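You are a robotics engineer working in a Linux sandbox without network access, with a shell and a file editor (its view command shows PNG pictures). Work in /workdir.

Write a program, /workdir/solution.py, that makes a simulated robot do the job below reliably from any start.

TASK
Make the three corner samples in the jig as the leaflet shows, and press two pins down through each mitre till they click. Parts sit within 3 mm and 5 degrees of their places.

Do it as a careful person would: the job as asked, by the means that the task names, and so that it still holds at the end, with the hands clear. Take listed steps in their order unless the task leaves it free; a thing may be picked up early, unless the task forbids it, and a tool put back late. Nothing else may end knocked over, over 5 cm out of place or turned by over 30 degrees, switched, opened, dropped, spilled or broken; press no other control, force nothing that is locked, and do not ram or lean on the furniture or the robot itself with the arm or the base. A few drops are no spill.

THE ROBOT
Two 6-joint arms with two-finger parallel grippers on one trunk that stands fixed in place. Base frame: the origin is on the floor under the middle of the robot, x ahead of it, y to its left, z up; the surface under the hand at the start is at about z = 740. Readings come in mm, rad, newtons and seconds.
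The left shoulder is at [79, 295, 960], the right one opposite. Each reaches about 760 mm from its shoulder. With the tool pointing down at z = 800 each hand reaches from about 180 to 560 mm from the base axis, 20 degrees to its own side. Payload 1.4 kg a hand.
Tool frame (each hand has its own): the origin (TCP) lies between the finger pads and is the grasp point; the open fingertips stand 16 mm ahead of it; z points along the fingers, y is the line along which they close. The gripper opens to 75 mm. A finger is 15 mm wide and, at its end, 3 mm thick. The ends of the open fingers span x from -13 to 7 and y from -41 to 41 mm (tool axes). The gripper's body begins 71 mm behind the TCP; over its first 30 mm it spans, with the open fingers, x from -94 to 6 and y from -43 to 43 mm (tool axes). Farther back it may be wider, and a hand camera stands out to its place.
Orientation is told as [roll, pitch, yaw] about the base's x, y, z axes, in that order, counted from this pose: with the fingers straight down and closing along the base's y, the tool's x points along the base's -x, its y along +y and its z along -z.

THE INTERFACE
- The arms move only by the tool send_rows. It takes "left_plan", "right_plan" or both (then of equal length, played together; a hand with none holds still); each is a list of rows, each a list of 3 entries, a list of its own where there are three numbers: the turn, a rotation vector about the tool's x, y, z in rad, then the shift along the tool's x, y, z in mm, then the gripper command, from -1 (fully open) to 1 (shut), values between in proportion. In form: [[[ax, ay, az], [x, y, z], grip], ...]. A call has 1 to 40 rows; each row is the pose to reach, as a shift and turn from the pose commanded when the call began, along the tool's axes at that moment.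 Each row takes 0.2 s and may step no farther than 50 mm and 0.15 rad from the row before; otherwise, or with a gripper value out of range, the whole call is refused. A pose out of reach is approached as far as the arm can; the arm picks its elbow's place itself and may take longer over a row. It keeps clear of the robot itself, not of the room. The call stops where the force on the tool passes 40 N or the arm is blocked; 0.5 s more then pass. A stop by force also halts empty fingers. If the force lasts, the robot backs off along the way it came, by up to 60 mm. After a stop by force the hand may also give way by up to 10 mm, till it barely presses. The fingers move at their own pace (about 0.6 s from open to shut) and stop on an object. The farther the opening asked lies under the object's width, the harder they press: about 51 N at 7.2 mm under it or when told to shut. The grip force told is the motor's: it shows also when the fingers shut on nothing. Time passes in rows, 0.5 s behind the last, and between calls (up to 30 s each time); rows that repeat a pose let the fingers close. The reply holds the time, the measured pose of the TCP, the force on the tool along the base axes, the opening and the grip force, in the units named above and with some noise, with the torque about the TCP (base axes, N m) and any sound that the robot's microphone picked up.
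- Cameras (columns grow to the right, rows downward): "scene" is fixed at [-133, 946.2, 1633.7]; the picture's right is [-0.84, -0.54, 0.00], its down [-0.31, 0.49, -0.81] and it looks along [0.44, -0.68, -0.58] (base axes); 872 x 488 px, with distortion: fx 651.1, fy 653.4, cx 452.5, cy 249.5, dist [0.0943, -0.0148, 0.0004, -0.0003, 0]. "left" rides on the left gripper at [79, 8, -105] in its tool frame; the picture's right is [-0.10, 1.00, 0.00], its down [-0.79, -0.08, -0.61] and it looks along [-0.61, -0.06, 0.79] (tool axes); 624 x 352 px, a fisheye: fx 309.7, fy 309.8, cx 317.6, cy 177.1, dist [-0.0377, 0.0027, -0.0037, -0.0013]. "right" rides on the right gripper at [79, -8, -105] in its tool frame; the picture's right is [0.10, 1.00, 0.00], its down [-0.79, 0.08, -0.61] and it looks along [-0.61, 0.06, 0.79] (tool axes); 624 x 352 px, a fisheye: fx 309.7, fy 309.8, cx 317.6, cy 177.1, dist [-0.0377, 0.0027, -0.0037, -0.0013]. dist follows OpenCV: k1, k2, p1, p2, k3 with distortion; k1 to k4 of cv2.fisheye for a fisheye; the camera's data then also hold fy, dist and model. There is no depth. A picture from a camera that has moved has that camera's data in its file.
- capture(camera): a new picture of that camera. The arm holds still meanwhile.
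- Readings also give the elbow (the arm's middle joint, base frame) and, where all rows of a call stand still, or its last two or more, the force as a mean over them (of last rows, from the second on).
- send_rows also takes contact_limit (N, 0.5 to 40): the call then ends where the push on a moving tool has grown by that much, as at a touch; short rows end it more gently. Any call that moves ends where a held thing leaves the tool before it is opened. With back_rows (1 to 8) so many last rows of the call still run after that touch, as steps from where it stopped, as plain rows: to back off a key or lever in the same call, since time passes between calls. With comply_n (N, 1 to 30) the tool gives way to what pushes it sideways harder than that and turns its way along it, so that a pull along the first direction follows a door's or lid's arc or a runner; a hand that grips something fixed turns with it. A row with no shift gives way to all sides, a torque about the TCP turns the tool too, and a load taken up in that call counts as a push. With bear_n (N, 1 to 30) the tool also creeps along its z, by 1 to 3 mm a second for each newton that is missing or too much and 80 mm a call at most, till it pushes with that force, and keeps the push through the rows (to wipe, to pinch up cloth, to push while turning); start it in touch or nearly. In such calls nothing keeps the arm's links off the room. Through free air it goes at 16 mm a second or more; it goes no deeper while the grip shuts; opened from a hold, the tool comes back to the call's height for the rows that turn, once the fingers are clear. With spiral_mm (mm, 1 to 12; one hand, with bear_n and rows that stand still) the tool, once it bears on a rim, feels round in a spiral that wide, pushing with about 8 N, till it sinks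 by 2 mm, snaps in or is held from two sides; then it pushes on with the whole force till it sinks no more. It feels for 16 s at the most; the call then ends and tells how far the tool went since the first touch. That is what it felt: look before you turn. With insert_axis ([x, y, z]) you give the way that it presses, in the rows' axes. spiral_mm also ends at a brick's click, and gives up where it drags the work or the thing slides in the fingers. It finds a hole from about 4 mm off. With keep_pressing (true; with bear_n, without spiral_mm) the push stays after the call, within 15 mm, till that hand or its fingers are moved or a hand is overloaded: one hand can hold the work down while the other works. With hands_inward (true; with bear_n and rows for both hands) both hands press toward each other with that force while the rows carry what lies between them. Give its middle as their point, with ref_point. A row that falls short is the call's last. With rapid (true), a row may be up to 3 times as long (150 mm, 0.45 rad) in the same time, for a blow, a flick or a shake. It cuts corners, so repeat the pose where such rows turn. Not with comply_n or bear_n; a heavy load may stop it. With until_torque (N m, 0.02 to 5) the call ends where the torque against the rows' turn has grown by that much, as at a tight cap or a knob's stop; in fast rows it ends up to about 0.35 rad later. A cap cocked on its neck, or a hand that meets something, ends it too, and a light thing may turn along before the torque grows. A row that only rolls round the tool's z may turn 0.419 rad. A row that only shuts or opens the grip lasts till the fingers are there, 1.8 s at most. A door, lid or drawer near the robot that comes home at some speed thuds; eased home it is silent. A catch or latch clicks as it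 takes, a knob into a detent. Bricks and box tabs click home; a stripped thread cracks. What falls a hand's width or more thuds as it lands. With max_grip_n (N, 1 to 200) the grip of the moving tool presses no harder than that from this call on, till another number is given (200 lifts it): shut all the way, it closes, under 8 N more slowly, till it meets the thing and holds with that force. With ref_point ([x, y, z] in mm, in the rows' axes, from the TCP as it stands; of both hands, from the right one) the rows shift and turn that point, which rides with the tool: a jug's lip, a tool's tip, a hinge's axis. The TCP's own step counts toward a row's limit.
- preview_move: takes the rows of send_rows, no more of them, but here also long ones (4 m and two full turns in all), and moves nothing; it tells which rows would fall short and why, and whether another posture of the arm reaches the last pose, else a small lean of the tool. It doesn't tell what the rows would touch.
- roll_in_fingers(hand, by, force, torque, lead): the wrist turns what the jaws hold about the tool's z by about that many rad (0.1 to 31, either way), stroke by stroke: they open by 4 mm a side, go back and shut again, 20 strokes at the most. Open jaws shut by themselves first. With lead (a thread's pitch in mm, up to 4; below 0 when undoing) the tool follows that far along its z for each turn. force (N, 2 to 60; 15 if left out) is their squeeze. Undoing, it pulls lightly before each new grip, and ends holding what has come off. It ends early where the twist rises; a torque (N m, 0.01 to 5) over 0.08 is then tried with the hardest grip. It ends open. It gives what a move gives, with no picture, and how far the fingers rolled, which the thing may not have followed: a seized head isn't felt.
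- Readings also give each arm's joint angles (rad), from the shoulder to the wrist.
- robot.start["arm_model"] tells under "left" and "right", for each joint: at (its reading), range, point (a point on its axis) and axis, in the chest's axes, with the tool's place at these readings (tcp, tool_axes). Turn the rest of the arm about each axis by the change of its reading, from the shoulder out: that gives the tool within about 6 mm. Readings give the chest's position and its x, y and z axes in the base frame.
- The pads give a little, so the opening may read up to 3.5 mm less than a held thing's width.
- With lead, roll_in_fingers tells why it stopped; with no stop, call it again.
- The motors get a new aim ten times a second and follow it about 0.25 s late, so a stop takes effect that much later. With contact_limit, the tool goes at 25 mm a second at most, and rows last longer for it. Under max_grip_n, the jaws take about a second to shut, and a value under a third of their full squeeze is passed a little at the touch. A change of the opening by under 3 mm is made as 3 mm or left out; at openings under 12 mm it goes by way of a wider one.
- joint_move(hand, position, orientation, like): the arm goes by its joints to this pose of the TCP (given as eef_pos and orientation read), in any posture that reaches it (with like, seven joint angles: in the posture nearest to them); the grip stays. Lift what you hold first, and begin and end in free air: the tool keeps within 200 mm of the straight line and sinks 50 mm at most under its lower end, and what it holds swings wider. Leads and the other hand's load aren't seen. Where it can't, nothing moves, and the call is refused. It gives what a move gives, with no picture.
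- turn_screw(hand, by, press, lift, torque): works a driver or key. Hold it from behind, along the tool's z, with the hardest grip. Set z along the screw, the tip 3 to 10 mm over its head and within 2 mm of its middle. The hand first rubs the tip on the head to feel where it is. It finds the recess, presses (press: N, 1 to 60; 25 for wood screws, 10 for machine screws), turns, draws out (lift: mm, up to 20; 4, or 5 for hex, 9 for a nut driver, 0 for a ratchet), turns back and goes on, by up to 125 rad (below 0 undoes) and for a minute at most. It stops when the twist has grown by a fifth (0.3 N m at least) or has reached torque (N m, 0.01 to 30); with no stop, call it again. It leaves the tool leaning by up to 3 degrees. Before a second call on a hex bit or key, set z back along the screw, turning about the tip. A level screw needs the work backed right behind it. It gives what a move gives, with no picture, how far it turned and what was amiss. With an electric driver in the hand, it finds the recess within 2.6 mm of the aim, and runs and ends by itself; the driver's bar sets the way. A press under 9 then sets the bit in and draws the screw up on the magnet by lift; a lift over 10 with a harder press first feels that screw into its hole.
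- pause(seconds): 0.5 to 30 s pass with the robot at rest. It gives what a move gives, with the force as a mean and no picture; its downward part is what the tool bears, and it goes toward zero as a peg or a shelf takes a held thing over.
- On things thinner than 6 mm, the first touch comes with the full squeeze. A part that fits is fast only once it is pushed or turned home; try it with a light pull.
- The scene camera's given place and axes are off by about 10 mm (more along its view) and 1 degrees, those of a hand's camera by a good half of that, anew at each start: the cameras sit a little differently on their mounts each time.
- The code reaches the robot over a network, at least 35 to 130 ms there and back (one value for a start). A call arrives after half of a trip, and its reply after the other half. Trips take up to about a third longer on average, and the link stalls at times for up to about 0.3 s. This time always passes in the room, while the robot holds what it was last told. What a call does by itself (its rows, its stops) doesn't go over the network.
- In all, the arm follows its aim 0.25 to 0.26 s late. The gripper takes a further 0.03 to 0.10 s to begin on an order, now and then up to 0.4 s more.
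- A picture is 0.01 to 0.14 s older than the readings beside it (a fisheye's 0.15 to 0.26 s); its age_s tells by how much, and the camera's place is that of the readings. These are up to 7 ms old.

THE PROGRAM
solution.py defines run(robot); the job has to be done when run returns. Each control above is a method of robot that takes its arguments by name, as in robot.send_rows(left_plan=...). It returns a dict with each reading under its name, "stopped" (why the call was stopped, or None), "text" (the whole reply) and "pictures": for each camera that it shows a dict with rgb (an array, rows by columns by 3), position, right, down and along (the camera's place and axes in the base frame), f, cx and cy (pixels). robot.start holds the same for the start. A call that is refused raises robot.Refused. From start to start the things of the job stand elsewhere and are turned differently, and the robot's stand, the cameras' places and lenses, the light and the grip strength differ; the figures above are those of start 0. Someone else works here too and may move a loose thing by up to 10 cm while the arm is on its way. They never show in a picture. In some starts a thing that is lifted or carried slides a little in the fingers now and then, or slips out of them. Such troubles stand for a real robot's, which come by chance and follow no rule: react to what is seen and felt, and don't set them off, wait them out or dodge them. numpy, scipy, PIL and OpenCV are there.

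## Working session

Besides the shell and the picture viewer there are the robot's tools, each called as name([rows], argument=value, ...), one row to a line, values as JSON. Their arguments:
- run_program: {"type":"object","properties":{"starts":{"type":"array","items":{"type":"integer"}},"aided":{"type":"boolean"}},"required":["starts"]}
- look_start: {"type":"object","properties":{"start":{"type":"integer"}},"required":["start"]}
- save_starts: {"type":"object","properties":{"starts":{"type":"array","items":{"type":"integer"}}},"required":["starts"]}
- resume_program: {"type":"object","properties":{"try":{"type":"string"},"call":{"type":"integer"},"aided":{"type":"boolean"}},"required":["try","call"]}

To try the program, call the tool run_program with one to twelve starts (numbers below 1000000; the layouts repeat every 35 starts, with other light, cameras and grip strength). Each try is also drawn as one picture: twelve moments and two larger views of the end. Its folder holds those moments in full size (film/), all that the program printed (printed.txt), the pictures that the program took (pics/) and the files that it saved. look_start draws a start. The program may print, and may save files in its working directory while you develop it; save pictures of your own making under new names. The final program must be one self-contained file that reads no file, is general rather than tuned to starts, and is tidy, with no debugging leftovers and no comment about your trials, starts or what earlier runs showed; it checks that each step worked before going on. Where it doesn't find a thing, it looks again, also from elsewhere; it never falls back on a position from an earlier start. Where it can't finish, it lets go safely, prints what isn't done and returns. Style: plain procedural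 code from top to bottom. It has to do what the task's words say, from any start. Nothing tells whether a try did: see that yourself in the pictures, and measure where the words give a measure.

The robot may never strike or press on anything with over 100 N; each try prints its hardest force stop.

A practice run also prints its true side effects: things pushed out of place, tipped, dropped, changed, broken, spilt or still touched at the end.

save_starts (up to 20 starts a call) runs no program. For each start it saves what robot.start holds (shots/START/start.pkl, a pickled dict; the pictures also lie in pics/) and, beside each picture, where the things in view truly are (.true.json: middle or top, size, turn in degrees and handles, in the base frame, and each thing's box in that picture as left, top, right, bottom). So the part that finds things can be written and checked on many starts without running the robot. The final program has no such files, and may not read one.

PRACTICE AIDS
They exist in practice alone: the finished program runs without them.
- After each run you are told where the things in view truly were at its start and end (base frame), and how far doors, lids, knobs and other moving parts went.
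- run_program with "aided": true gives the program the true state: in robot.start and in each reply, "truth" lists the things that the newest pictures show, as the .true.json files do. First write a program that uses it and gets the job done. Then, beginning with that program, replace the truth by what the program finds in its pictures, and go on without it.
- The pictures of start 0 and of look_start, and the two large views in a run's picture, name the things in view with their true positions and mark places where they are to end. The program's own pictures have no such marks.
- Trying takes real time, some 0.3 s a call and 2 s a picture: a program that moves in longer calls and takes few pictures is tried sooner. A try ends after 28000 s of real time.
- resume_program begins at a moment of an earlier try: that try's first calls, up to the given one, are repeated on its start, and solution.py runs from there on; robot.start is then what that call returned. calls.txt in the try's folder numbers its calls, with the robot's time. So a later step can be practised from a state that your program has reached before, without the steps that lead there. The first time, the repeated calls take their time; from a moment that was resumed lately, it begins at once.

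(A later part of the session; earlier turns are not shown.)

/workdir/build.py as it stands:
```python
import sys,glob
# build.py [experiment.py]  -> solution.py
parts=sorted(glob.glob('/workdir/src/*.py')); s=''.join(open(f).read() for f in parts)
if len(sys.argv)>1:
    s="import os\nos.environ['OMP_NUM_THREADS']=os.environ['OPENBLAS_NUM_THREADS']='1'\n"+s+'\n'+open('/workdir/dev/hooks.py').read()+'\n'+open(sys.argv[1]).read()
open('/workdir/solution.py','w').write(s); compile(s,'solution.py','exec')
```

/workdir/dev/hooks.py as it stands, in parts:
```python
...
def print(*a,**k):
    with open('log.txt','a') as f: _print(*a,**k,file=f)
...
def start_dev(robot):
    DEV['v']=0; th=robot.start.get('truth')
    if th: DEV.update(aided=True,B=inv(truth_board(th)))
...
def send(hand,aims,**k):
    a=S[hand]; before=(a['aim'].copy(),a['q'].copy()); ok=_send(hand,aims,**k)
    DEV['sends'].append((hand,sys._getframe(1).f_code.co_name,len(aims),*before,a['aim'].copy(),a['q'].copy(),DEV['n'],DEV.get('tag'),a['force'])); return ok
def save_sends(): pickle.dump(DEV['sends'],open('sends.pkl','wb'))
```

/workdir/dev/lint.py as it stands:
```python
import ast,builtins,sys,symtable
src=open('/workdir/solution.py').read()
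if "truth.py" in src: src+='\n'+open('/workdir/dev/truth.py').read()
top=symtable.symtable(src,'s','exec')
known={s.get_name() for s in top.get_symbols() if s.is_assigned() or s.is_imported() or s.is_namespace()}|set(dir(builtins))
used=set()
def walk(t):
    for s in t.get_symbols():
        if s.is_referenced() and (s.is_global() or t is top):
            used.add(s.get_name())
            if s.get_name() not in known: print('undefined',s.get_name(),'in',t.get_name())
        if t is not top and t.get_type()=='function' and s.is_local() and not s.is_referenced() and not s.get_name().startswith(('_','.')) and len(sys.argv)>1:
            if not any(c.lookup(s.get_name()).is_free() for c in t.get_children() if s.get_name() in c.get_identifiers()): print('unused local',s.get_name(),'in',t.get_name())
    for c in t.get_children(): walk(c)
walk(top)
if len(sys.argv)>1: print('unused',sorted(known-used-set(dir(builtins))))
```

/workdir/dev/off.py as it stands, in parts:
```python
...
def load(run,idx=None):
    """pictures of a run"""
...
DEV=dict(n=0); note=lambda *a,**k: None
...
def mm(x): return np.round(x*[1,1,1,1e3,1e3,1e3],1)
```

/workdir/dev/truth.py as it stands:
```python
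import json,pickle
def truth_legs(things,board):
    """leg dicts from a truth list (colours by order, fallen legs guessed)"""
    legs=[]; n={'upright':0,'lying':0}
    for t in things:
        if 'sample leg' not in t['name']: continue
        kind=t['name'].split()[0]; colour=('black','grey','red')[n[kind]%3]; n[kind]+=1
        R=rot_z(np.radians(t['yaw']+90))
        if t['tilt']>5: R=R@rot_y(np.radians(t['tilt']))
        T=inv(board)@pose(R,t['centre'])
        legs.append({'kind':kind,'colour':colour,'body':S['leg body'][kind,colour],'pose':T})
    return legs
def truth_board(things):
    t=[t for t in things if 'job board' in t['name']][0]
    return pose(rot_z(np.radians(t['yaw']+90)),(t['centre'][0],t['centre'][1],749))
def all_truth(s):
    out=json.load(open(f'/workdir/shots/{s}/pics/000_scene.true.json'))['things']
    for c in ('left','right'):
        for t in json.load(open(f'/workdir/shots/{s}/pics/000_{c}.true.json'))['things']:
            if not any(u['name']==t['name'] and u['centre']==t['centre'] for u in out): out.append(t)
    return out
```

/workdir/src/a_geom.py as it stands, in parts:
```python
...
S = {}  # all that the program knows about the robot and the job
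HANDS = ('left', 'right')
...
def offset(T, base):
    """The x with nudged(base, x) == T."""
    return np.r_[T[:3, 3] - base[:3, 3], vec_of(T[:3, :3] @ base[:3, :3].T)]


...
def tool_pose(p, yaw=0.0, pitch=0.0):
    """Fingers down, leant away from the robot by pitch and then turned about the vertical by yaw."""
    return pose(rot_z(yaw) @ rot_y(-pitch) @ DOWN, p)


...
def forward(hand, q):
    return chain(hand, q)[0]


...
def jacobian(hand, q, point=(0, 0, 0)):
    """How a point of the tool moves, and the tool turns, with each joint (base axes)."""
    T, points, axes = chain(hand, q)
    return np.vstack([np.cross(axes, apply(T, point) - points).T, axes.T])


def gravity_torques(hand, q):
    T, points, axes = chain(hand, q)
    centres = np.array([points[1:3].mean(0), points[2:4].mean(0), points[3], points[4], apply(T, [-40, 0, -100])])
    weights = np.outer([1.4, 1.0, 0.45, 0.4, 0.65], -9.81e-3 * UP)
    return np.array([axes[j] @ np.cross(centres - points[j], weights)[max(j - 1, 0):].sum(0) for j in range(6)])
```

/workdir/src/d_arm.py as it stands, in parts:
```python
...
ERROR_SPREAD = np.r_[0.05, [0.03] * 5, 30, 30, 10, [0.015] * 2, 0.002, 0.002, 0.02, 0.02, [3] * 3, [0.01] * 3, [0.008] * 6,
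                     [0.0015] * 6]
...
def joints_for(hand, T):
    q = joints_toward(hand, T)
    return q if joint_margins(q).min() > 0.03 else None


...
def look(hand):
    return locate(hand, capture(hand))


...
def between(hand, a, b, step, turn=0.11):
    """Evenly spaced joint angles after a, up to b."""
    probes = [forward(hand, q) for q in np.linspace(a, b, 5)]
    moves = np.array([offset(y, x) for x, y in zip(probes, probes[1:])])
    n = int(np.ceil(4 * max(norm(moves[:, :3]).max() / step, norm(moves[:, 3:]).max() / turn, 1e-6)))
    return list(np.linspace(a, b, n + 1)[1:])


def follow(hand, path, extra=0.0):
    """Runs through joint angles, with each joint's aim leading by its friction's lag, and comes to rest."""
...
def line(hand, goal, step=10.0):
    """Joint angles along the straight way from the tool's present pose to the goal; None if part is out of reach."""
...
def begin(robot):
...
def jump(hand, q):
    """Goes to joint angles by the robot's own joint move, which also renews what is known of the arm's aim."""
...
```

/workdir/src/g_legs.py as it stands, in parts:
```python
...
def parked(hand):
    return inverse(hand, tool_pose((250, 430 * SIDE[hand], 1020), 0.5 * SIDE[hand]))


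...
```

```bash
cd /workdir && grep -n -A42 "^pin" runs/027_start140/log.txt | head -120 | cut -c1-170
```

```text
96:pin ('red', 0) ('right', array([0.5 , 0.43, 0.55])) t 459
97-  take 4 gap 2.4 [ 0.95  1.3  11.33]
98-    tip 72 [ 0.34 -2.69] 50
99-    hole 73 [-0.19 -0.57] 0.23 [-0.16 -0.48]
100-    hole 76 [-1.21  0.07] 0.23 [-1.19 -0.43]
101-    hole 77 [-0.21 -0.01] 0.24 [-1.37 -0.44]
102-   aimed 4 77 [ 0.18 -0.16] [0. 0. 0.]
103-   dip 78 [-1.56 -0.66 -1.79] 0.025787097825063277 | [-2.4 -1.  23. ] t3
104-   dip 79 [-0.86 -0.31 -2.33] 0.01902107482594384 | [-1.4 -1.  23. ] t3
105-    tip 80 [ 0.85 -0.15] 46
106-    hole 81 [-0.16  0.04] 0.25 [-1.5 -0.4]
107-    hole 82 [ 0.02 -0.2 ] 0.20 [-1.48 -0.57]
108-   aimed 6 87 [0.51 0.02] [0. 0. 0.]
109-   dip 88 [-0.78 -0.03  1.09] 0.02387957381151362 | [-1.4  0.  25. ] t7
110-    tip 89 [-1.67  0.41] 46
111-    hole 90 [ 1.88 -0.01] 0.23 [-1.48 -0.57]
112-   aimed 3 93 [0.22 0.21] [-1.11 -0.68  0.  ]
113-   dip 94 [-1.45 -0.89  0.13] 0.022328618951258927 | [-2.4 -1.  25. ] t3
114-    tip 95 [0.05 0.01] 48
115-    hole 96 [1.88 0.09] 0.21 [-1.48 -0.57]
116-    hole 97 [1.88 0.04] 0.20 [-1.48 -0.57]
117-    hole 99 [1.88 0.21] 0.24 [-1.48 -0.57]
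118-    hole 100 [1.88 0.03] 0.21 [-1.48 -0.57]
119-    hole 101 [1.88 0.01] 0.25 [-1.48 -0.57]
120-    hole 102 [1.88 0.05] 0.22 [-1.48 -0.57]
121-    hole 103 [1.88 0.14] 0.23 [-1.48 -0.57]
122-   aimed 7 103 [-0.19  0.06] [1.11 0.68 0.  ]
123-   dip 104 [-0.35 -0.3  -2.96] 0.016224154996065665 | [-1.4 -1.  19. ] t2
124-   sink 0 [ 1.22  0.36 17.07] [-0.3 -0.1  1.5] | [-0.4  1.  17. ] t5
125-   sink 1 [-0.16 -0.12 16.86] [1.3 1.  3.4] | [-1.4  0.  17. ] t4
126-   sink 2 [ 0.16 -0.13 16.75] [-0.8 -1.1  3.5] | [-1.4  0.  17. ] t4
127-   sink 3 [ 1.21  0.26 16.7 ] [-1.7 -0.7  3.2] | [-0.4  1.  17. ] t4
128-   sink 4 [ 0.82 -0.   15.82] [1.5 0.2 3.6] | [-0.4  0.  16. ] t4
129-   sink 5 [ 0.82 -0.28 15.7 ] [-1.4 -0.8  3.4] | [-1.4  0.  16. ] t4
130-   sink 6 [ 1.23 -0.07 15.76] [-2.5 -1.1  3.3] | [-0.4  0.  16. ] t4
131-   sink 7 [ 0.59 -0.37 15.78] [2.2 0.  3.4] | [-1.4  0.  16. ] t4
132-   sink 8 [-0.36 -1.16 15.8 ] [0.8 1.8 1.7] | [-2.4 -1.  16. ] t4
133-   sink 9 [ 1.66 -0.34 14.22] [-1.5 -0.9  2.7] | [-0.4  0.  14. ] t4
134-   sink 10 [ 0.9  -0.58  9.94] [1.2 1.4 3. ] | [-1.4  0.  10. ] t4
135-   push 4 [ 0.19 -0.1   1.36] [ 0.4 -0.4  4.7] 2.4 
136-   push 8 [-0.17 -0.1  -0.7 ] [ 1.2 -0.5  8.5] 2.4 
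137-   push 12 [-0.92 -1.84 -3.  ] [-0.3  0.1 13. ] 2.4 
138-   push 16 [-2.11 -2.03 -4.72] [ 0.3  1.8 16.3] 2.4 
--
147:pin ('grey', 0) ('left', array([ 0.4 , -0.24, -0.38])) t 673
148-  take 2 gap 2.4 [ 1.03  0.01 10.81]
149-    tip 123 [-3.48  0.69] 35
150-    hole 124 [ 0.75 -0.2 ] 0.35 [ 0.64 -0.17]
151-    hole 128 [-0.52 -0.08] 0.31 [ 0.2  -0.24]
152-    hole 130 [-0.14  0.04] 0.34 [ 0.08 -0.2 ]
153-   aimed 6 130 [0.04 0.16] [0. 0. 0.]
154-   dip 131 [-1.09  0.31 -6.45] 0.01456718361990117 | [-0.4  0.  18. ] t3
155-   sink 0 [-0.03 -0.15 13.91] [-0.5 -0.2  3. ] | [ 0.6 -1.  14. ] t3
156-   sink 1 [-1.53  0.57 10.08] [ 2.  -0.6  2.2] | [-1.4  0.  10. ] t3
157-   push 4 [-1.28 -0.38  1.38] [ 1.5 -0.2  4.9] 2.4 
158-   push 8 [-0.48  0.87 -0.86] [ 1.   0.3 10.3] 2.4 
159-   push 12 [-0.81  1.64 -3.08] [-0.5  0.6 13.1] 2.4 
160-   push 16 [-1.71  1.39 -4.  ] [-1.5  0.5 17.3] 2.4 
161-   push 20 [-2.87  1.45 -5.57] [-0.3  0.8 22.1] 2.4 
162-   push 24 [-4.74  2.05 -7.67] [-1.1  1.3 24.1] 2.4 
163-   push 28 [ -7.45   2.5  -13.49] [-2.4  0.8 27.2] 2.4 
164-   push 32 [ -7.72   3.61 -14.48] [-0.7 -0.4 33.6] 2.8 
165-   after 134 6.32804385881056 | [-0.4  1.   6. ] t3
166-   push 4 [-1.07 -0.37  1.83] [-0.3  0.5  4.4] 0.0 
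167-   push 8 [-2.31  0.83 -1.05] [ 0.  -0.9  7.3] 0.0 
168-   push 12 [-2.93  1.84 -5.05] [ 1.   0.5 11.9] 0.0 heard: snap
169-   pressed 137 True 1.3560749692166638 | [-0.4  0.   1. ] t0
170:pin ('black', 0) ('left', array([ 0.3 , -0.06, -0.14])) t 782
171-  take 0 gap 2.8 [ 1.02  0.46 11.1 ]
172-    tip 141 [-0.3  -0.49] 36
173-    hole 142 [ 0.57 -0.28] 0.35 [ 0.49 -0.24]
174-    hole 147 [-0.33  0.63] 0.36 [0.2  0.29]
175-   aimed 8 150 [0.7  1.22] [0. 0. 0.]
176-   dip 151 [-1.53 -1.02 -2.42] 0.02170073645820736 | [-2.4  0.  22. ] t4
177-   dip 152 [-1.57 -1.05 -2.65] 0.02283857179736437 | [-2.4  0.  22. ] t4
178-    tip 153 [-1.36 -0.17] 26
179-    hole 154 [-0.2  -0.52] 0.38 [ 0.03 -0.15]
180-   aimed 4 158 [0.22 0.11] [0. 0. 0.]
181-   dip 159 [-0.75 -0.02 -2.36] 0.020669984504426253 | [-1.4  0.  21. ] t3
182-   dip 160 [-1.39  0.06 -5.  ] 0.018739069096129102 | [-1.4  0.  19. ] t3
183-   sink 0 [ 0.49 -0.83 14.85] [-1.3  0.4  1.5] | [ 0.6  0.  15. ] t4
184-   sink 1 [-0.83 -0.88 13.24] [ 0.6 -0.4  1.5] | [-1.4  0.  13. ] t4
185-   push 4 [-1.35 -0.85 -1.04] [-1.3  0.5  2.2] 2.4 
186-   push 8 [-0.88 -0.28 -2.87] [ 0.7 -1.   7.3] 2.4 
187-   push 12 [-1.93 -0.33 -4.96] [ 0.  -0.5 12.3] 2.4 
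188-   push 16 [-2.43 -0.56 -7.34] [-2.2  0.3 14.3] 2.4 
189-   push 20 [-3.2   0.45 -8.08] [-0.4  0.6 18.8] 2.4 
190-   push 24 [ -5.3    0.41 -10.7 ] [ 0.5  0.8 23.5] 2.4 
191-   push 28 [ -7.43   0.72 -16.14] [-1.3  1.2 26. ] 2.4 
192-   push 32 [ -8.13   1.23 -16.79] [ 0.9  0.2 30.4] 2.4 
193-   after 163 6.068704065017812 | [-1.4  1.   6. ] t3
194-   push 4 [-0.71  0.54  0.61] [-0.9  0.3  4.3] 0.0 
195-   push 8 [-1.05  1.75 -1.52] [0.  0.1 7. ] 0.0 
196-   push 12 [-2.04  1.43 -4.33] [ 1.   0.4 14.7] 0.0 heard: snap
197-   pressed 166 True 1.5603016764052597 | [-0.4  1.   1. ] t0
198:pin ('red', 1) ('right', array([0.5 , 0.36, 0.24])) t 919
199-  take 5 gap 2.4 [ 0.44 -0.73 11.39]
200-    tip 170 [0.19 3.31] 53
201-    hole 171 [0.21 0.01] 0.14 [0.15 0.01]
202-    hole 172 [ 0.17 -0.15] 0.09 [ 0.23 -0.06]
203-    hole 173 [ 0.17 -0.03] 0.14 [ 0.34 -0.08]
204-    hole 175 [ 0.04 -0.39] 0.22 [ 0.38 -0.41]
205-    hole 179 [0.07 0.03] 0.20 [ 0.44 -0.38]
206-   aimed 8 179 [ 0.76 -1.67] [0. 0. 0.]
207-   dip 180 [-1.26  1.35  0.36] 0.02660231672187463 | [-1.4  2.  25. ] t5
208-    tip 181 [-1.08  0.42] 64
209-    hole 182 [-0.14  0.25] 0.10 [ 0.37 -0.26]
210-    hole 183 [-0.16 -0.12] 0.26 [ 0.23 -0.36]
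211-    hole 187 [0.27 0.22] 0.18 [ 0.46 -0.17]
212-    hole 188 [0.12 0.01] 0.13 [ 0.54 -0.17]
213-   aimed 8 190 [1.89 0.22] [0. 0. 0.]
214-   dip 191 [-0.93  0.44  0.14] 0.020215458461538716 | [-1.4  1.  25. ] t3
215-    tip 192 [ 0.43 -0.84] 43
216-    hole 193 [-0.08  0.11] 0.19 [ 0.47 -0.07]
217-    hole 199 [ 0.09 -0.03] 0.16 [ 0.54 -0.09]
218-   aimed 6 199 [-0.25 -0.07] [-1.26 -0.31  0.  ]
219-   dip 200 [-2.23 -0.87  0.05] 0.029031041069559338 | [-2.4  0.  25. ] t4
220-    tip 201 [-0.06 -0.57] 53
221-    hole 202 [-0.09 -0.34] 0.21 [ 0.47 -0.38]
222-    hole 203 [-0.05  0.07] 0.23 [ 0.42 -0.32]
```

```bash
cd /workdir && cat > t67.py <<'E'
exec(open("dev/off.py").read())
np.set_printoptions(precision=1,suppress=True,linewidth=200)
for r,run in enumerate(sorted(glob.glob('runs/028*'))):
    D=pickle.load(open(run+'/sends.pkl','rb'))
    for k in range(2):
      for tag in ('stair','step'):
        d=[x for x in D if x[8]==tag+str(k)]; q0=np.array([x[4] for x in d]); aim=np.array([x[5] for x in d]); q=np.array([x[6] for x in d]); o=''
        for j in range(6):
            mv=q[:,j]-q0[:,j]; lag=(aim-q)[:,j]*1e3; th=[.0015,.003,.003,.003,.002,.002][j]
            hi,lo=lag[mv>th].mean(),lag[mv<-th].mean(); o+=' %5.1f+-%4.1f |'%((hi+lo)/2,(hi-lo)/2)
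        print(run[-3:],k,'%5s'%tag,o,gravity_torques('right',q[0])[1:4])
E
python t67.py 2>/dev/null
```

```text
143 0 stair    0.1+- 0.1 |  -2.1+-10.4 |  -3.6+- 8.0 |  -0.1+- 5.3 |   2.0+- 4.6 |  -0.8+- 3.3 | [5.8 5.  0.1]
143 0  step    1.8+- 0.8 |  -0.4+-12.0 |  -3.1+-10.2 |   0.6+- 7.3 |   0.7+- 7.0 |   0.1+- 5.5 | [5.8 5.  0.1]
143 1 stair    0.4+- 1.0 |  -2.6+-14.6 |  -5.7+- 3.2 |   1.7+- 2.4 |  -0.2+- 5.3 |  -0.1+- 2.4 | [9.9 5.4 0.4]
143 1  step   -0.3+- 2.2 |  -5.2+-18.0 |  -1.9+- 5.9 |  -1.7+- 9.4 |  -1.5+- 4.2 |   0.8+- 4.7 | [10.1  5.3  0.4]
152 0 stair   -1.3+- 0.5 |  -1.8+- 9.5 |  -3.2+- 6.4 |   0.1+- 8.2 |   0.1+- 4.8 |   0.1+- 3.4 | [5.7 5.  0.1]
152 0  step   -0.9+- 1.6 |  -0.2+-11.3 |  -4.0+-11.0 |  -0.8+- 8.1 |  -0.5+- 5.4 |  -1.1+- 5.2 | [5.8 5.  0.1]
152 1 stair   -0.4+- 1.1 |  -0.2+-15.7 |  -7.3+- 3.0 |   2.9+- 6.0 |   2.1+- 4.3 |   0.6+- 4.7 | [9.9 5.4 0.4]
152 1  step   -2.5+- 1.7 |  -1.3+-18.1 |  -7.6+- 8.0 |   4.3+- 5.5 |  -0.7+- 4.1 |  -1.2+- 5.0 | [10.1  5.3  0.4]
154 0 stair   -0.9+- 0.5 |  -2.1+- 9.9 |  -2.5+- 6.9 |   1.1+- 9.1 |  -0.4+- 4.8 |   0.0+- 3.2 | [5.8 5.  0.1]
154 0  step    1.4+- 1.7 |  -2.9+- 9.9 |   0.4+- 9.6 |  -0.1+- 8.8 |  -0.7+- 5.0 |   0.8+- 4.9 | [5.8 5.  0.1]
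154 1 stair    0.8+- 2.1 |  -3.8+-15.6 |  -0.3+- 1.1 |   1.5+- 5.9 |  -1.0+- 3.4 |   0.1+- 2.8 | [9.9 5.4 0.4]
154 1  step    0.2+- 2.0 |  -7.3+-19.6 |   2.3+- 7.6 |  -1.4+- 6.4 |  -0.2+- 2.4 |   0.2+- 3.3 | [10.   5.3  0.4]
157 0 stair    0.3+- 1.1 |  -2.8+- 9.8 |  -2.6+- 6.0 |   0.1+- 7.7 |  -0.2+- 7.4 |   1.4+- 3.0 | [5.7 5.  0.1]
157 0  step    1.8+- 1.1 |  -1.1+-12.6 |  -0.8+- 8.0 |  -2.1+- 8.7 |  -1.8+- 6.3 |   1.6+- 5.0 | [5.8 5.  0.1]
157 1 stair    0.7+- 1.5 |  -0.6+-15.1 |  -4.4+- 3.1 |   1.4+- 2.0 |  -0.4+- 3.4 |   0.7+- 3.0 | [10.   5.4  0.4]
157 1  step    0.6+- 1.0 |  -4.6+-20.8 |  -1.9+- 6.7 |  -3.2+- 8.1 |  -1.0+- 3.7 |   2.1+- 5.8 | [10.   5.3  0.4]
```

```bash
cd /workdir && cat > t68.py <<'E'
exec(open("dev/off.py").read())
np.set_printoptions(precision=2,suppress=True,linewidth=200)
for run in ('027_start140','027_start143','027_start157'):
    prev=None; E=[];M=[]; DQ=[]
    for f in sorted(glob.glob(f'runs/{run}/c[0-9]*.pkl')):
        d=pickle.load(open(f,'rb')); p=d['pic']
        if not p['located']: continue
        T=d['board']@p['tool']; F=forward(d['hand'],d['q']); e=offset(T,F)
        if prev is not None and prev[0]==d['hand'] and np.abs(d['q']-prev[1]).max()<0.04 and not d['holds'] and d['gap']<5 and p['tool'][2,3]>147 and prev[3]>147:
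            E.append((e-prev[2])*[1,1,1,1e3,1e3,1e3]); DQ.append((d['q']-prev[1])*1e3); M.append(np.linalg.solve(jacobian(d['hand'],d['q']),e-prev[2])*1e3)
        prev=(d['hand'],d['q'],e,p['tool'][2,3])
    E=np.array(E); DQ=np.array(DQ); M=np.array(M); print(run,len(E),'rms change of error',np.sqrt((E**2).mean(0)),'median',np.median(np.abs(E),0),'\n dq rms',np.sqrt((DQ**2).mean(0)),'in joints',np.sqrt((M**2).mean(0)))
    print(' regress',np.array([np.sum(M[:,j]*DQ[:,j])/np.sum(DQ[:,j]**2) for j in range(6)]))
E
python t68.py
```

```text
027_start140 67 rms change of error [0.47 0.82 0.4  0.95 1.01 1.55] median [0.26 0.43 0.19 0.59 0.63 0.94] 
 dq rms [ 2.07 13.38 17.71 14.59  8.63 18.91] in joints [1.92 1.11 1.52 1.1  1.07 0.75]
 regress [-0.9   0.01  0.   -0.01 -0.05 -0.01]
027_start143 13 rms change of error [0.45 1.1  0.71 0.96 1.59 1.84] median [0.25 0.87 0.35 0.42 0.93 0.79] 
 dq rms [ 2.34 17.32 22.04 12.79  8.74 20.5 ] in joints [ 2.28 23.1  45.92 24.08  1.24  0.62]
 regress [-0.97 -0.86 -0.87 -0.51 -0.07  0.01]
027_start157 24 rms change of error [0.39 0.63 0.71 1.29 1.34 1.79] median [0.14 0.37 0.24 0.57 0.85 0.81] 
 dq rms [ 1.54 17.3  18.57 11.86  4.76 19.48] in joints [1.5  1.47 3.76 2.13 1.14 0.85]
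 regress [-0.95 -0.01 -0.05 -0.04 -0.06 -0.  ]
```

```bash
cd /workdir && cat > t69.py <<'E'
exec(open("dev/off.py").read())
np.set_printoptions(precision=1,suppress=True,linewidth=200)
W,H=300,260; im=np.full((H*3,W*6,3),255,np.uint8)
for r,run in enumerate(('027_start140','027_start168','027_start157')):
    prev=None; o=''
    for f in sorted(glob.glob(f'runs/{run}/c[0-9]*.pkl')):
        d=pickle.load(open(f,'rb')); p=d['pic']
        if not p['located']: continue
        T=d['board']@p['tool']; F=forward(d['hand'],d['q']); e=offset(T,F)
        if prev is not None and prev[0]==d['hand'] and np.abs(d['q']-prev[1]).max()<0.06 and not d['holds'] and d['gap']<5 and p['tool'][2,3]>147 and prev[3]>147:
            dq=(d['q']-prev[1])*1e3; m=np.linalg.solve(jacobian(d['hand'],d['q']),e-prev[2])*1e3
            for j in range(6):
                s=25 if j==0 else 4
                cv2.circle(im,(int(W*(j+.5)+dq[j]*s),int(H*(r+.5)-m[j]*25)),2,(0,0,255) if d['hand']=='left' else (255,0,0),-1)
        prev=(d['hand'],d['q'],e,p['tool'][2,3])
    for j in range(6):
        cv2.line(im,(W*j,int(H*(r+.5))),(W*(j+1)-10,int(H*(r+.5))),(0,0,0)); cv2.line(im,(int(W*(j+.5)),H*r+5),(int(W*(j+.5)),H*(r+1)-5),(0,0,0))
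        for k in range(-4,5): cv2.line(im,(int(W*(j+.5))-3,int(H*(r+.5))+25*k),(int(W*(j+.5))+3,int(H*(r+.5))+25*k),(0,0,0))
cv2.imwrite('tmp/o.png',im)
E
python t69.py
```

```text
(no output)
```

View /workdir/tmp/o.png

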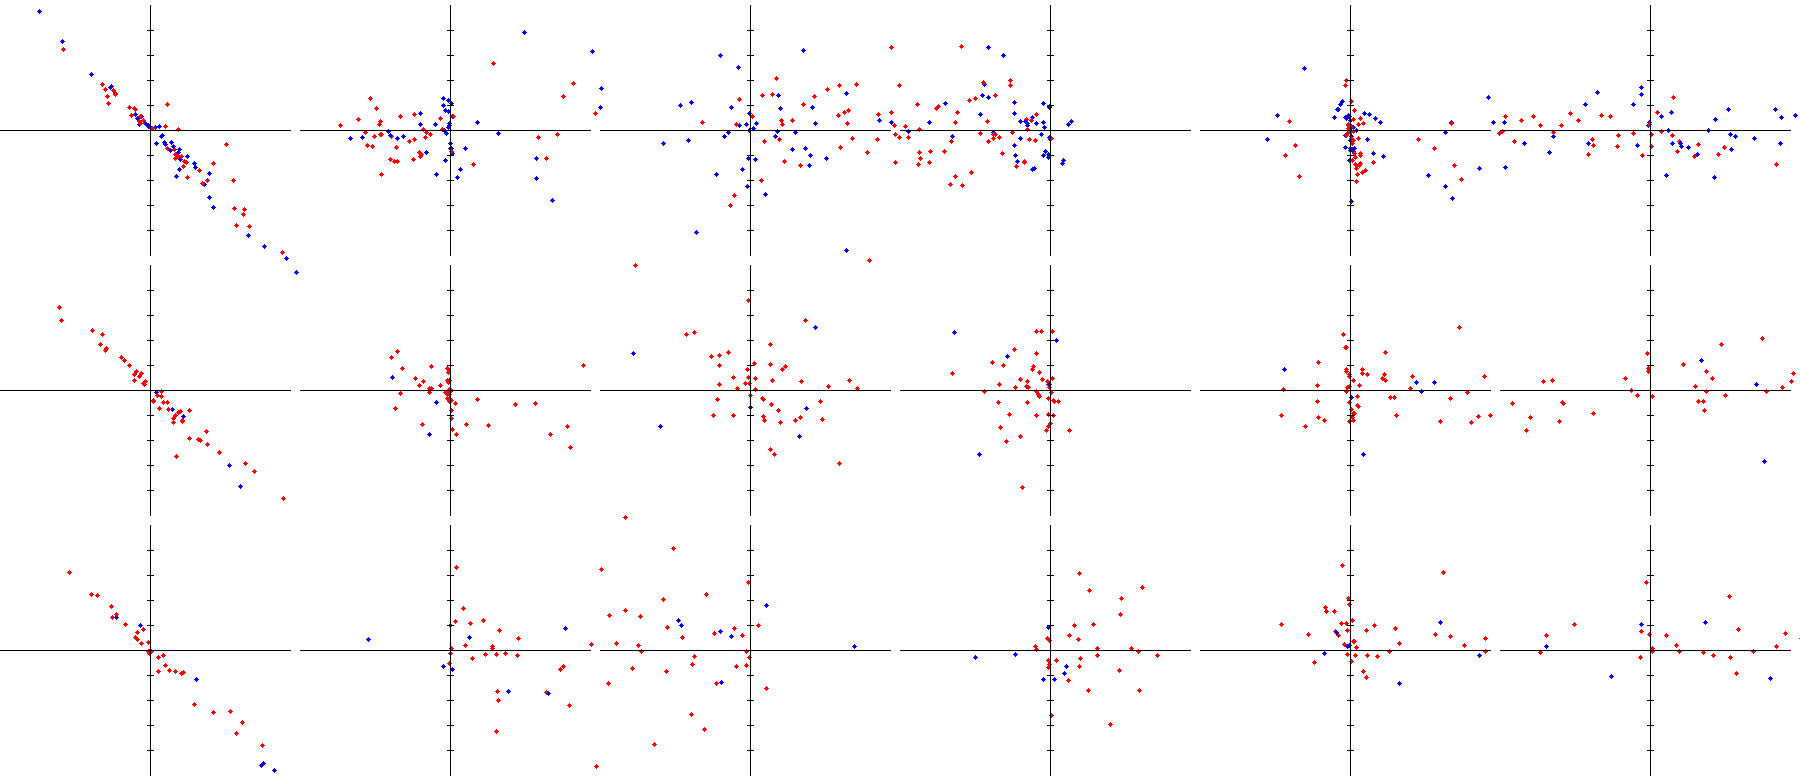

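```bash
cd /workdir && cat > exp/e14.py <<'E'
def run(robot):
    start_dev(robot); begin(robot)
    hand='right'; arm=S[hand]
    jump('left',parked('left')); arm['opening']=14.
    for p in ((-60,-100,260),(-20,-60,220)):
        follow(hand,between(hand,arm['q'],joints_for(hand,tool_pose(p,0.2,0.3)),30)); look(hand)
    follow(hand,between(hand,arm['q'],joints_for(hand,tool_pose((40,-80,190),0.2,0.4)),30)); look(hand)
    q=arm['q'].copy(); send(hand,[q])
    for j,s,n in ((0,0.0025,8),(1,0.006,7),(2,0.005,7),(3,0.004,6),(4,0.004,6),(5,0.004,5)):
        DEV['tag']='one%d'%j; look(hand)
        for a in np.r_[np.arange(1,n+1),np.arange(n-1,-n-1,-1),np.arange(-n+1,1)]*s: send(hand,[q+np.eye(6)[j]*a]); look(hand)
    save_sends()
E
python build.py exp/e14.py && python dev/lint.py
cat > t70.py <<'E'
exec(open("dev/off.py").read())
np.set_printoptions(precision=1,suppress=True,linewidth=200)
for f in sorted(glob.glob('runs/027*/S.pkl')):
    D=pickle.load(open(f,'rb'))
    for h in HANDS:
        a=D[h]; w=a['seen weights']@a['seen terms']*ERROR_SPREAD; print(f[5:17],h[0],w[-6:]*1e3)
E
python t70.py
```

```text
027_start140 l [-3.3 -0.8 -0.2 -0.4 -1.1 -1. ]
027_start140 r [-2.2 -1.5  0.1 -0.8 -1.3 -0.4]
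027_start143 l [-2.2 -0.5 -0.  -0.5 -1.2 -0.5]
027_start143 r [-3.  -1.1 -0.3 -1.3 -0.5 -0.3]
027_start152 l [-2.5 -0.8 -0.5 -0.4 -0.8 -0.6]
027_start152 r [-2.3 -1.  -0.3 -0.4  0.2 -0.7]
027_start154 l [-3.8 -1.3 -0.3 -0.6 -1.1 -0.5]
027_start154 r [-1.6 -0.8  0.4 -1.  -0.7  0.5]
027_start157 l [-2.5 -0.8 -0.2 -0.5 -1.3 -0.3]
027_start157 r [-3.1 -0.7 -0.1 -0.7 -1.7 -0.4]
027_start168 l [-2.  -1.6 -0.3 -1.4 -1.3 -1.1]
027_start168 r [-1.4 -0.9 -0.1 -0.5 -0.2 -0.3]
```

run_program(starts=[143,157,140], aided=false)

```text
start 143: the program ran to its end; ended at 149 s after 326 calls; force stops 0; side effects: none; picture: runs/030_start143/film.png
truly, at the start (base frame, mm): upright sample leg middle [438.0, 243.0, 799.0], turned 161.0 degrees; lying sample leg middle [399.0, -464.0, 764.0], turned 98.0 degrees; upright sample leg middle [680.0, 213.0, 799.0], turned -102.0 degrees; lying sample leg middle [376.0, -330.0, 764.0], turned -33.0 degrees; upright sample leg middle [562.0, 206.0, 799.0], turned 130.0 degrees; lying sample leg middle [527.0, -373.0, 764.0], turned 148.0 degrees; corner sample job board middle [530.0, -132.0, 757.0], turned -90.0 degrees; pinning jig middle [590.0, -132.0, 798.0], turned -90.0 degrees; keepsake button middle [383.0, 388.0, 750.0], turned -90.0 degrees
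truly, at the end (base frame, mm): upright sample leg middle [438.0, 243.0, 799.0], turned 161.0 degrees; lying sample leg middle [399.0, -464.0, 764.0], turned 98.0 degrees; upright sample leg middle [680.0, 213.0, 799.0], turned -102.0 degrees; lying sample leg middle [376.0, -330.0, 764.0], turned -33.0 degrees; upright sample leg middle [562.0, 206.0, 799.0], turned 130.0 degrees; lying sample leg middle [527.0, -373.0, 764.0], turned 148.0 degrees; corner pin middle [470.0, -32.0, 761.0], turned -90.0 degrees; corner pin middle [470.0, -72.0, 761.0], turned -90.0 degrees; corner pin middle [470.0, -112.0, 761.0], turned -90.0 degrees; corner pin middle [470.0, -152.0, 761.0], turned -90.0 degrees; corner pin middle [470.0, -192.0, 761.0], turned -90.0 degrees; corner pin middle [470.0, -232.0, 761.0], turned -90.0 degrees; pinning jig middle [590.0, -132.0, 798.0], turned -90.0 degrees; corner sample job board middle [530.0, -132.0, 757.0], turned -90.0 degrees; leaflet middle [852.0, -198.0, 873.0], turned -80.0 degrees; keepsake plate middle [383.0, 488.0, 750.0], turned -90.0 degrees

start 157: the program ran to its end; ended at 158 s after 326 calls; force stops 0; side effects: none; picture: runs/030_start157/film.png
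truly, at the start (base frame, mm): upright sample leg middle [390.0, 322.0, 799.0], turned -43.0 degrees; lying sample leg middle [342.0, -426.0, 764.0], turned -24.0 degrees; upright sample leg middle [462.0, 257.0, 799.0], turned -32.0 degrees; lying sample leg middle [300.0, 8.0, 764.0], turned 96.0 degrees; upright sample leg middle [406.0, 190.0, 799.0], turned 36.0 degrees; lying sample leg middle [329.0, -138.0, 764.0], turned 76.0 degrees; corner sample job board middle [430.0, -32.0, 757.0], turned -90.0 degrees; pinning jig middle [490.0, -32.0, 798.0], turned -90.0 degrees; keepsake button middle [283.0, 488.0, 750.0], turned -90.0 degrees
truly, at the end (base frame, mm): upright sample leg middle [390.0, 322.0, 799.0], turned -43.0 degrees; lying sample leg middle [342.0, -426.0, 764.0], turned -24.0 degrees; upright sample leg middle [462.0, 257.0, 799.0], turned -32.0 degrees; lying sample leg middle [300.0, 8.0, 764.0], turned 96.0 degrees; upright sample leg middle [406.0, 190.0, 799.0], turned 36.0 degrees; lying sample leg middle [329.0, -138.0, 764.0], turned 76.0 degrees; corner pin middle [370.0, 68.0, 761.0], turned -90.0 degrees; corner pin middle [370.0, 28.0, 761.0], turned -90.0 degrees; corner pin middle [370.0, -12.0, 761.0], turned -90.0 degrees; corner pin middle [370.0, -52.0, 761.0], turned -90.0 degrees; corner pin middle [370.0, -92.0, 761.0], turned -90.0 degrees; corner pin middle [370.0, -132.0, 761.0], turned -90.0 degrees; pinning jig middle [490.0, -32.0, 798.0], turned -90.0 degrees; corner sample job board middle [430.0, -32.0, 757.0], turned -90.0 degrees; keepsake button middle [283.0, 488.0, 750.0], turned -90.0 degrees; peg holder middle [283.0, 548.0, 744.0], turned -90.0 degrees

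start 140: the program crashed; ended at 6 s after 3 calls; force stops 0; side effects: none; picture: runs/030_start140/film.png
truly, at the start (base frame, mm): upright sample leg middle [331.0, 398.0, 799.0], turned -60.0 degrees; lying sample leg middle [460.0, -174.0, 764.0], turned 11.0 degrees; upright sample leg middle [381.0, 197.0, 799.0], turned -26.0 degrees; lying sample leg middle [555.0, -337.0, 764.0], turned 21.0 degrees; upright sample leg middle [633.0, 330.0, 799.0], turned -51.0 degrees; lying sample leg middle [343.0, -95.0, 764.0], turned -7.0 degrees; corner sample job board middle [480.0, 68.0, 757.0], turned -90.0 degrees; pinning jig middle [540.0, 68.0, 798.0], turned -90.0 degrees
truly, at the end (base frame, mm): upright sample leg middle [331.0, 398.0, 799.0], turned -60.0 degrees; lying sample leg middle [460.0, -174.0, 764.0], turned 11.0 degrees; upright sample leg middle [381.0, 197.0, 799.0], turned -26.0 degrees; lying sample leg middle [555.0, -337.0, 764.0], turned 21.0 degrees; upright sample leg middle [633.0, 330.0, 799.0], turned -51.0 degrees; lying sample leg middle [343.0, -95.0, 764.0], turned -7.0 degrees; pinning jig middle [540.0, 68.0, 798.0], turned -90.0 degrees; corner sample job board middle [480.0, 68.0, 757.0], turned -90.0 degrees; keepsake button middle [333.0, 588.0, 750.0], turned -90.0 degrees; peg holder middle [333.0, 648.0, 744.0], turned -90.0 degrees; keepsake plate middle [333.0, 688.0, 750.0], turned -90.0 degrees; leaflet middle [805.0, 74.0, 873.0], turned -85.0 degrees
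Traceback (most recent call last):
  File "solution.py", line 2024, in run
    follow(hand,between(hand,arm['q'],joints_for(hand,tool_pose(p,0.2,0.3)),30)); look(hand)
                ~~~~~~~^^^^^^^^^^^^^^^^^^^^^^^^^^^^^^^^^^^^^^^^^^^^^^^^^^^^^^^^
  File "solution.py", line 732, in between
    probes = [forward(hand, q) for q in np.linspace(a, b, 5)]
                                        ~~~~~~~~~~~^^^^^^^^^
TypeError: unsupported operand type(s) for -: 'NoneType' and 'float'
```

```bash
cd /workdir && cat > t71.py <<'E'
exec(open("dev/off.py").read())
np.set_printoptions(precision=1,suppress=True,linewidth=200)
W,H=300,300; im=np.full((H*2,W*6,3),255,np.uint8)
for r,run in enumerate(('030_start143','030_start157')):
    D=pickle.load(open(f'runs/{run}/sends.pkl','rb')); aims={x[7]+1:x[5] for x in D}
    P=[pickle.load(open(f,'rb')) for f in sorted(glob.glob(f'runs/{run}/c[0-9]*.pkl'))]
    for j in range(6):
        d=[(n+1,p) for n,p in enumerate(P) if p['tag']=='one%d'%j]; q0=d[0][1]['q']; T0=d[0][1]['board']@d[0][1]['pic']['tool']; J=jacobian('right',q0); w=np.array([1/.15]*3+[1/.0007]*3)
        rows=[]
        for n,p in d[1:]:
            e=offset(p['board']@p['pic']['tool'],T0)-offset(forward('right',p['q']),forward('right',q0))
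            m=np.linalg.lstsq(np.vstack([J*w[:,None],np.diag(1/np.array([.003,.001,.001,.001,.0015,.001]))]),np.r_[e*w,np.zeros(6)],rcond=None)[0]
            rows.append((aims[n][j]-q0[j],p['q'][j]-q0[j],p['q'][j]-q0[j]+m[j],p['q'][0]-q0[0],p['q'][0]-q0[0]+m[0]))
        rows=np.array(rows)*1e3; sc=W/2/1.1/np.abs(rows[:,0]).max()
        for c,col in ((1,(0,0,255)),(2,(255,0,0))): cv2.polylines(im,[np.c_[W*(j+.5)+rows[:,0]*sc,H*(r+.5)-rows[:,c]*sc].astype(np.int32)],False,col,1)
        cv2.line(im,(W*j,H*(r+1)),(W*(j+1),H*r),(200,200,200)); cv2.putText(im,'%.0f'%np.abs(rows[:,0]).max(),(W*j+5,H*r+20),0,0.6,(0,0,0))
        if j==0: print(rows[:,:3].T)
        else: print(j,'j1 read',rows[:,3].min().round(1),rows[:,3].max().round(1),'true',rows[:,4].min().round(1),rows[:,4].max().round(1))
cv2.imwrite('tmp/o.png',im)
E
python t71.py
```

```text
[[  1.3   3.8   6.3   8.8  11.3  13.8  16.3  18.8  16.3  13.8  11.3   8.8   6.3   3.8   1.3  -1.2  -3.7  -6.2  -8.7 -11.2 -13.7 -16.2 -18.7 -21.2 -18.7 -16.2 -13.7 -11.2  -8.7  -6.2  -3.7  -1.2]
 [  2.6   3.2   5.2   4.7   5.4   6.6   9.9  12.2  10.7  11.    9.8   8.    6.8   6.5   5.1   2.9   0.7  -2.3  -5.   -5.9  -7.9  -9.8 -12.  -16.3 -15.7 -14.9 -14.4 -12.  -11.8 -10.5  -8.9  -8.2]
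 [  0.1  -0.    0.3   0.1   0.2   1.5   4.1   6.5   6.6   6.6   6.6   6.5   6.4   6.4   6.    3.6   0.9  -1.7  -4.5  -5.2  -7.   -8.9 -11.  -15.1 -15.2 -15.2 -15.3 -15.2 -15.2 -15.1 -14.4 -13.8]]
1 j1 read -0.1 4.9 true 1.0 5.9
2 j1 read -2.6 1.5 true -0.6 1.3
3 j1 read -4.0 0.6 true -0.4 0.5
4 j1 read -2.1 3.2 true -0.0 0.9
5 j1 read -0.9 3.6 true -0.0 0.6
[[  0.4   2.9   5.4   7.9  10.4  12.9  15.4  17.9  15.4  12.9  10.4   7.9   5.4   2.9   0.4  -2.1  -4.6  -7.1  -9.6 -12.1 -14.6 -17.1 -19.6 -22.1 -19.6 -17.1 -14.6 -12.1  -9.6  -7.1  -4.6  -2.1]
 [  1.7   2.3   3.    3.4   4.5   8.9   9.   12.5  12.   10.9   9.5   8.1   7.1   6.2   2.7   1.5  -1.1  -4.2  -3.9  -6.8 -10.4 -10.3 -14.9 -16.6 -16.6 -15.8 -14.1 -13.5 -12.3 -10.5  -9.7  -6.9]
 [  0.2  -0.    0.1   0.1   0.9   5.    4.8   8.9   8.7   9.    8.7   8.7   8.5   8.5   5.3   4.3   1.1  -1.1  -1.5  -4.2  -7.9  -8.1 -12.3 -14.2 -14.3 -14.3 -14.1 -14.5 -14.3 -14.1 -13.3 -10.7]]
1 j1 read -0.2 3.1 true 0.1 3.9
2 j1 read -1.8 3.0 true 0.1 1.6
3 j1 read -1.2 2.7 true -0.2 1.2
4 j1 read -1.1 2.9 true 0.3 1.6
5 j1 read -3.3 -1.4 true -0.8 0.2
```

View /workdir/tmp/o.png

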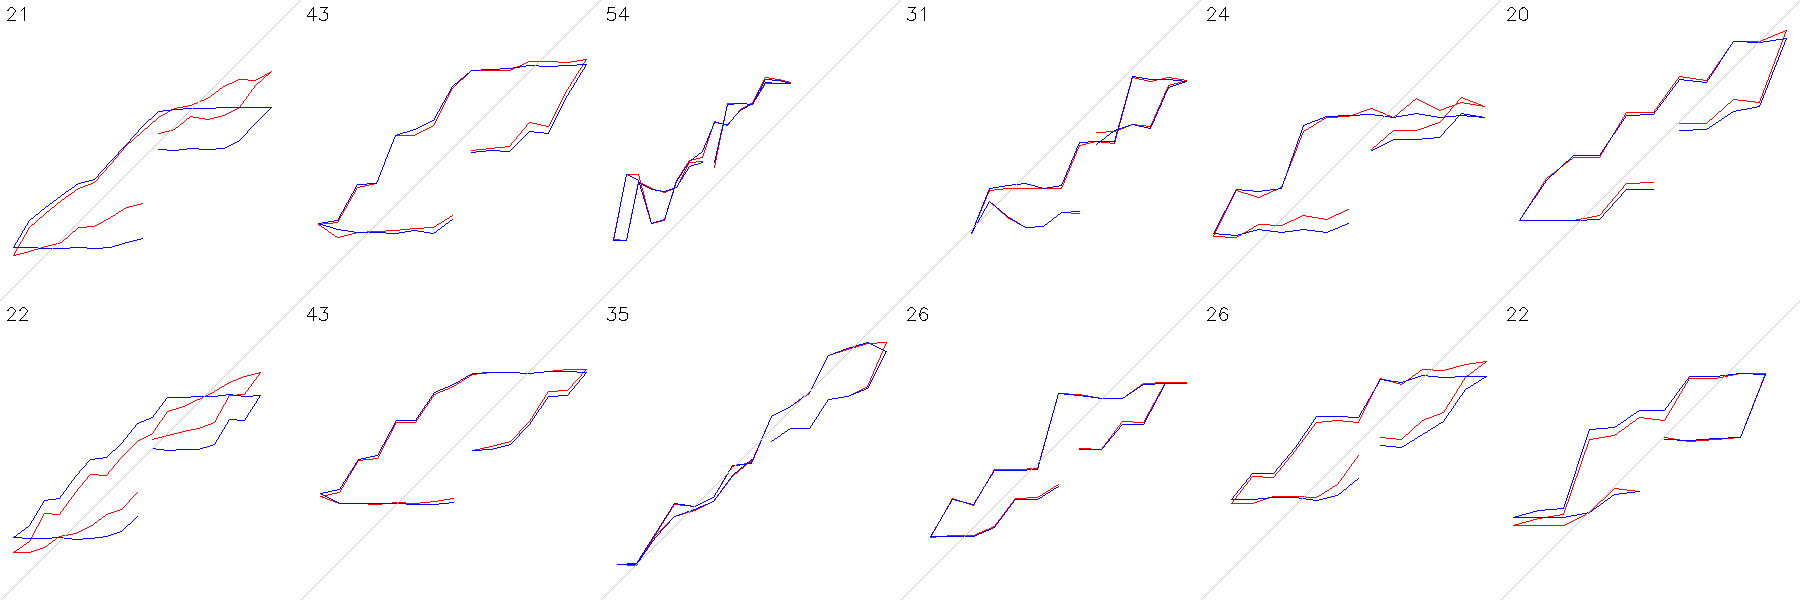

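```bash
cd /workdir && cat > t72.py <<'E'
exec(open("dev/off.py").read())
np.set_printoptions(precision=1,suppress=True,linewidth=200)
for run in ('030_start143','030_start157'):
    D=pickle.load(open(f'runs/{run}/sends.pkl','rb')); d=[x for x in D if x[8]=='one2']; c=d[-1][5]; print(run,np.array2string(c,precision=2))
    for x in d[::1] if '143' in run else []: print('%5.0f'%((x[5]-c)[2]*1e3),(x[6]-c)*1e3,mm(offset(forward('right',x[6]),forward('right',x[5])))[:3])
    for j in (0,1,3,4,5):
        d=[x for x in D if x[8]=='one%d'%j]; print(j,'elbow',np.array([(x[6]-c)[2]*1e3 for x in d]).round().astype(int))
E
python t72.py
```

```text
030_start143 [ 0.19  0.79  0.9   1.03  1.6  -0.02]
    5 [ -3.4 -12.3  12.2  -3.1   0.4  -0.2] [-0.2 -1.9  4.1]
   10 [ -4.8 -10.4  37.1 -14.1  -0.4  -2. ] [-1.7 -2.8 -2.4]
   15 [ -2.3 -11.3  37.3 -14.    1.8  -0.2] [-0.8 -1.7 -0.5]
   20 [ -2.4 -10.3  37.  -12.1   2.    0.4] [-0.2 -1.6  0.6]
   25 [ -2.5 -11.   45.4 -15.1   1.9  -0.3] [-0.2 -1.7  0. ]
   30 [ -1.8 -10.1  45.2 -11.9   2.5   0.1] [ 0.1 -1.3  1. ]
   35 [ -2.4  -9.7  45.4 -11.3   2.   -0.3] [ 1.  -1.4  2.2]
   30 [ -1.9 -10.1  46.7 -12.    2.    0. ] [-0.2 -1.4  0.5]
   25 [ -2.2 -10.5  47.4 -11.5   2.   -0.2] [-1.5 -1.8 -1. ]
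   20 [ -1.5 -10.3  37.7  -8.1   2.9   0.8] [-1.3 -1.5  0.1]
   15 [ -2.1 -10.9  34.8  -6.8   2.1   0.5] [-2.  -1.8 -0.3]
   10 [ -2.5 -10.9  28.5 -12.8   1.8  -0.2] [-0.3 -1.7  0.4]
    5 [ -2.  -11.   30.1 -12.8   1.8  -0. ] [-1.7 -1.7 -1.6]
    0 [ -3.1 -10.8  16.1  -6.4   1.7  -0.6] [-1.2 -2.2  0.8]
   -5 [ -2.  -10.9  14.8  -7.7   1.7   0.1] [-1.8 -1.7 -0.3]
  -10 [ -1.2 -10.4   7.   -5.2   2.2  -0.6] [-1.8 -1.4  0.2]
  -15 [-2.7 -9.1 -8.8 -1.1  3.7  0.3] [-0.5 -2.1  2.7]
  -20 [ -0.7  -8.6 -10.2  -0.    2.9   0.3] [-1.6 -1.1  1.3]
  -25 [ -2.4  -9.2   9.2 -20.4   1.3  -0.1] [-1.7 -1.8 -4.8]
  -30 [ -2.1  -9.1   9.2 -19.6   1.6   0.1] [-2.8 -1.9 -6.5]
  -35 [ -2.2 -10.1 -16.5  -9.8   1.4   0.1] [-1.  -1.6 -0.1]
  -30 [ -2.7 -10.5 -16.8 -10.4   1.3  -0.2] [ 0.2 -1.6  1.8]
  -25 [ -1.1  -9.    6.5 -17.6   1.5  -0.5] [-1.9 -1.2 -4.3]
  -20 [ -2.1  -9.7   3.6 -11.7   2.2   0.1] [-1.6 -1.7 -1.8]
  -15 [ -1.5  -9.2   2.1 -11.    2.3  -0.2] [-0.5 -1.3 -0. ]
  -10 [ -1.6 -10.3   4.1  -6.8   1.9   0.3] [-0.9 -1.3  1.2]
   -5 [ -2.3  -9.   14.1 -10.    1.7  -0.1] [-1.1 -1.7 -0.8]
    0 [-0.8 -8.  14.2 -6.5  2.3 -0.4] [-1.1 -1.  -0. ]
0 elbow [14 14 14 14 14 14 15 15 15 16 14 15 15 14 14 14 16 15 16 14 16 16 17 14 16 15 15 14 14 15 14 14]
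1 elbow [ 9  9  8 13 16 13  7  2  0 12 12  8  9  9 15 14 12 14  4 12 14 16 16 17 19 24 25 19]
3 elbow [16 15 20 23 22 19 19 18 14 18 18 18 16 16 13  9  9  8  3 10 18 18 19 18]
4 elbow [19 20 20 21 20 18 14 12 11 23 23 23 23 21 20 19 19 19 19 18 18 16 12 11]
5 elbow [11 11 14 16 18 18 18 18 18 18 18 17 16 17 16 16 16 20 21 21]
030_start157 [0.46 0.5  1.36 0.87 1.69 0.23]
0 elbow [ 0 -1 -1 -1 -1  0 -1 -1 -1  0  0  0  0  0  0  0  0  0  0  0  0  0  0  1  1  1  1  1  1  0  0  0]
1 elbow [ 4  5  5  5  5  5  5  5  5  5  2  2  2  1  2  0 -1 -1 -2 -2 -2 -2 -2 -2 -2 -1  0  0]
3 elbow [-3 -3 -3  0  0  0  0  0  0  0 -1 -2  2  2  2  2  0  1  1  1  0  0  0  0]
4 elbow [ 0  0  0  0  0  0  0  0  0  0  0  0  0  0  0  0  0  0  1  0  1  1 -1 -3]
5 elbow [-4 -4 -4 -4 -4 -4 -3 -4 -4 -4 -4 -4 -3 -4 -3 -3 -3 -3 -3 -3]
```

```bash
cd /workdir && cat > exp/e15.py <<'E'
def run(robot):
    start_dev(robot); begin(robot)
    hand='right'; arm=S[hand]
    q=np.array([0.19,0.79,0.9,1.03,1.6,-0.02]); DEV['tag']='go'; follow(hand,between(hand,arm['q'],q,30)); send(hand,[q]); e=np.eye(6)
    for j,amp,rows in ((5,0.0002,1),(5,0.001,1),(5,0.004,1),(5,0.004,20),(1,0.0001,1),(1,0.0005,1),(1,0.002,1),(1,0.002,20),(1,0.008,1),(1,0.008,5),(1,0.008,40)):
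        DEV['tag']='j%d %.4f %d'%(j,amp,rows)
        for k in range(12):
            a,b=arm['aim'],q+e[j]*amp*((k+1)%2); send(hand,list(np.linspace(a,b,rows+1)[1:]))
    save_sends()
E
python build.py exp/e15.py && python dev/lint.py
cat > t73.py <<'E'
exec(open("dev/off.py").read())
np.set_printoptions(precision=1,suppress=True,linewidth=220)
for run in sorted(glob.glob('runs/'+sys.argv[1]+'*')):
    D=pickle.load(open(run+'/sends.pkl','rb')); c=D[1][5]; tags=list(dict.fromkeys(x[8] for x in D))[1:]
    for t in tags:
        q=np.array([x[6]-c for x in D if x[8]==t])*1e3
        print('%-13s'%t,'j1',' '.join('%4.1f'%v for v in q[:,0]),'| elbow',' '.join('%3.0f'%v for v in q[:,2]),'| j4',' '.join('%3.0f'%v for v in q[:,3]))
E
```

```text
(no output)
```

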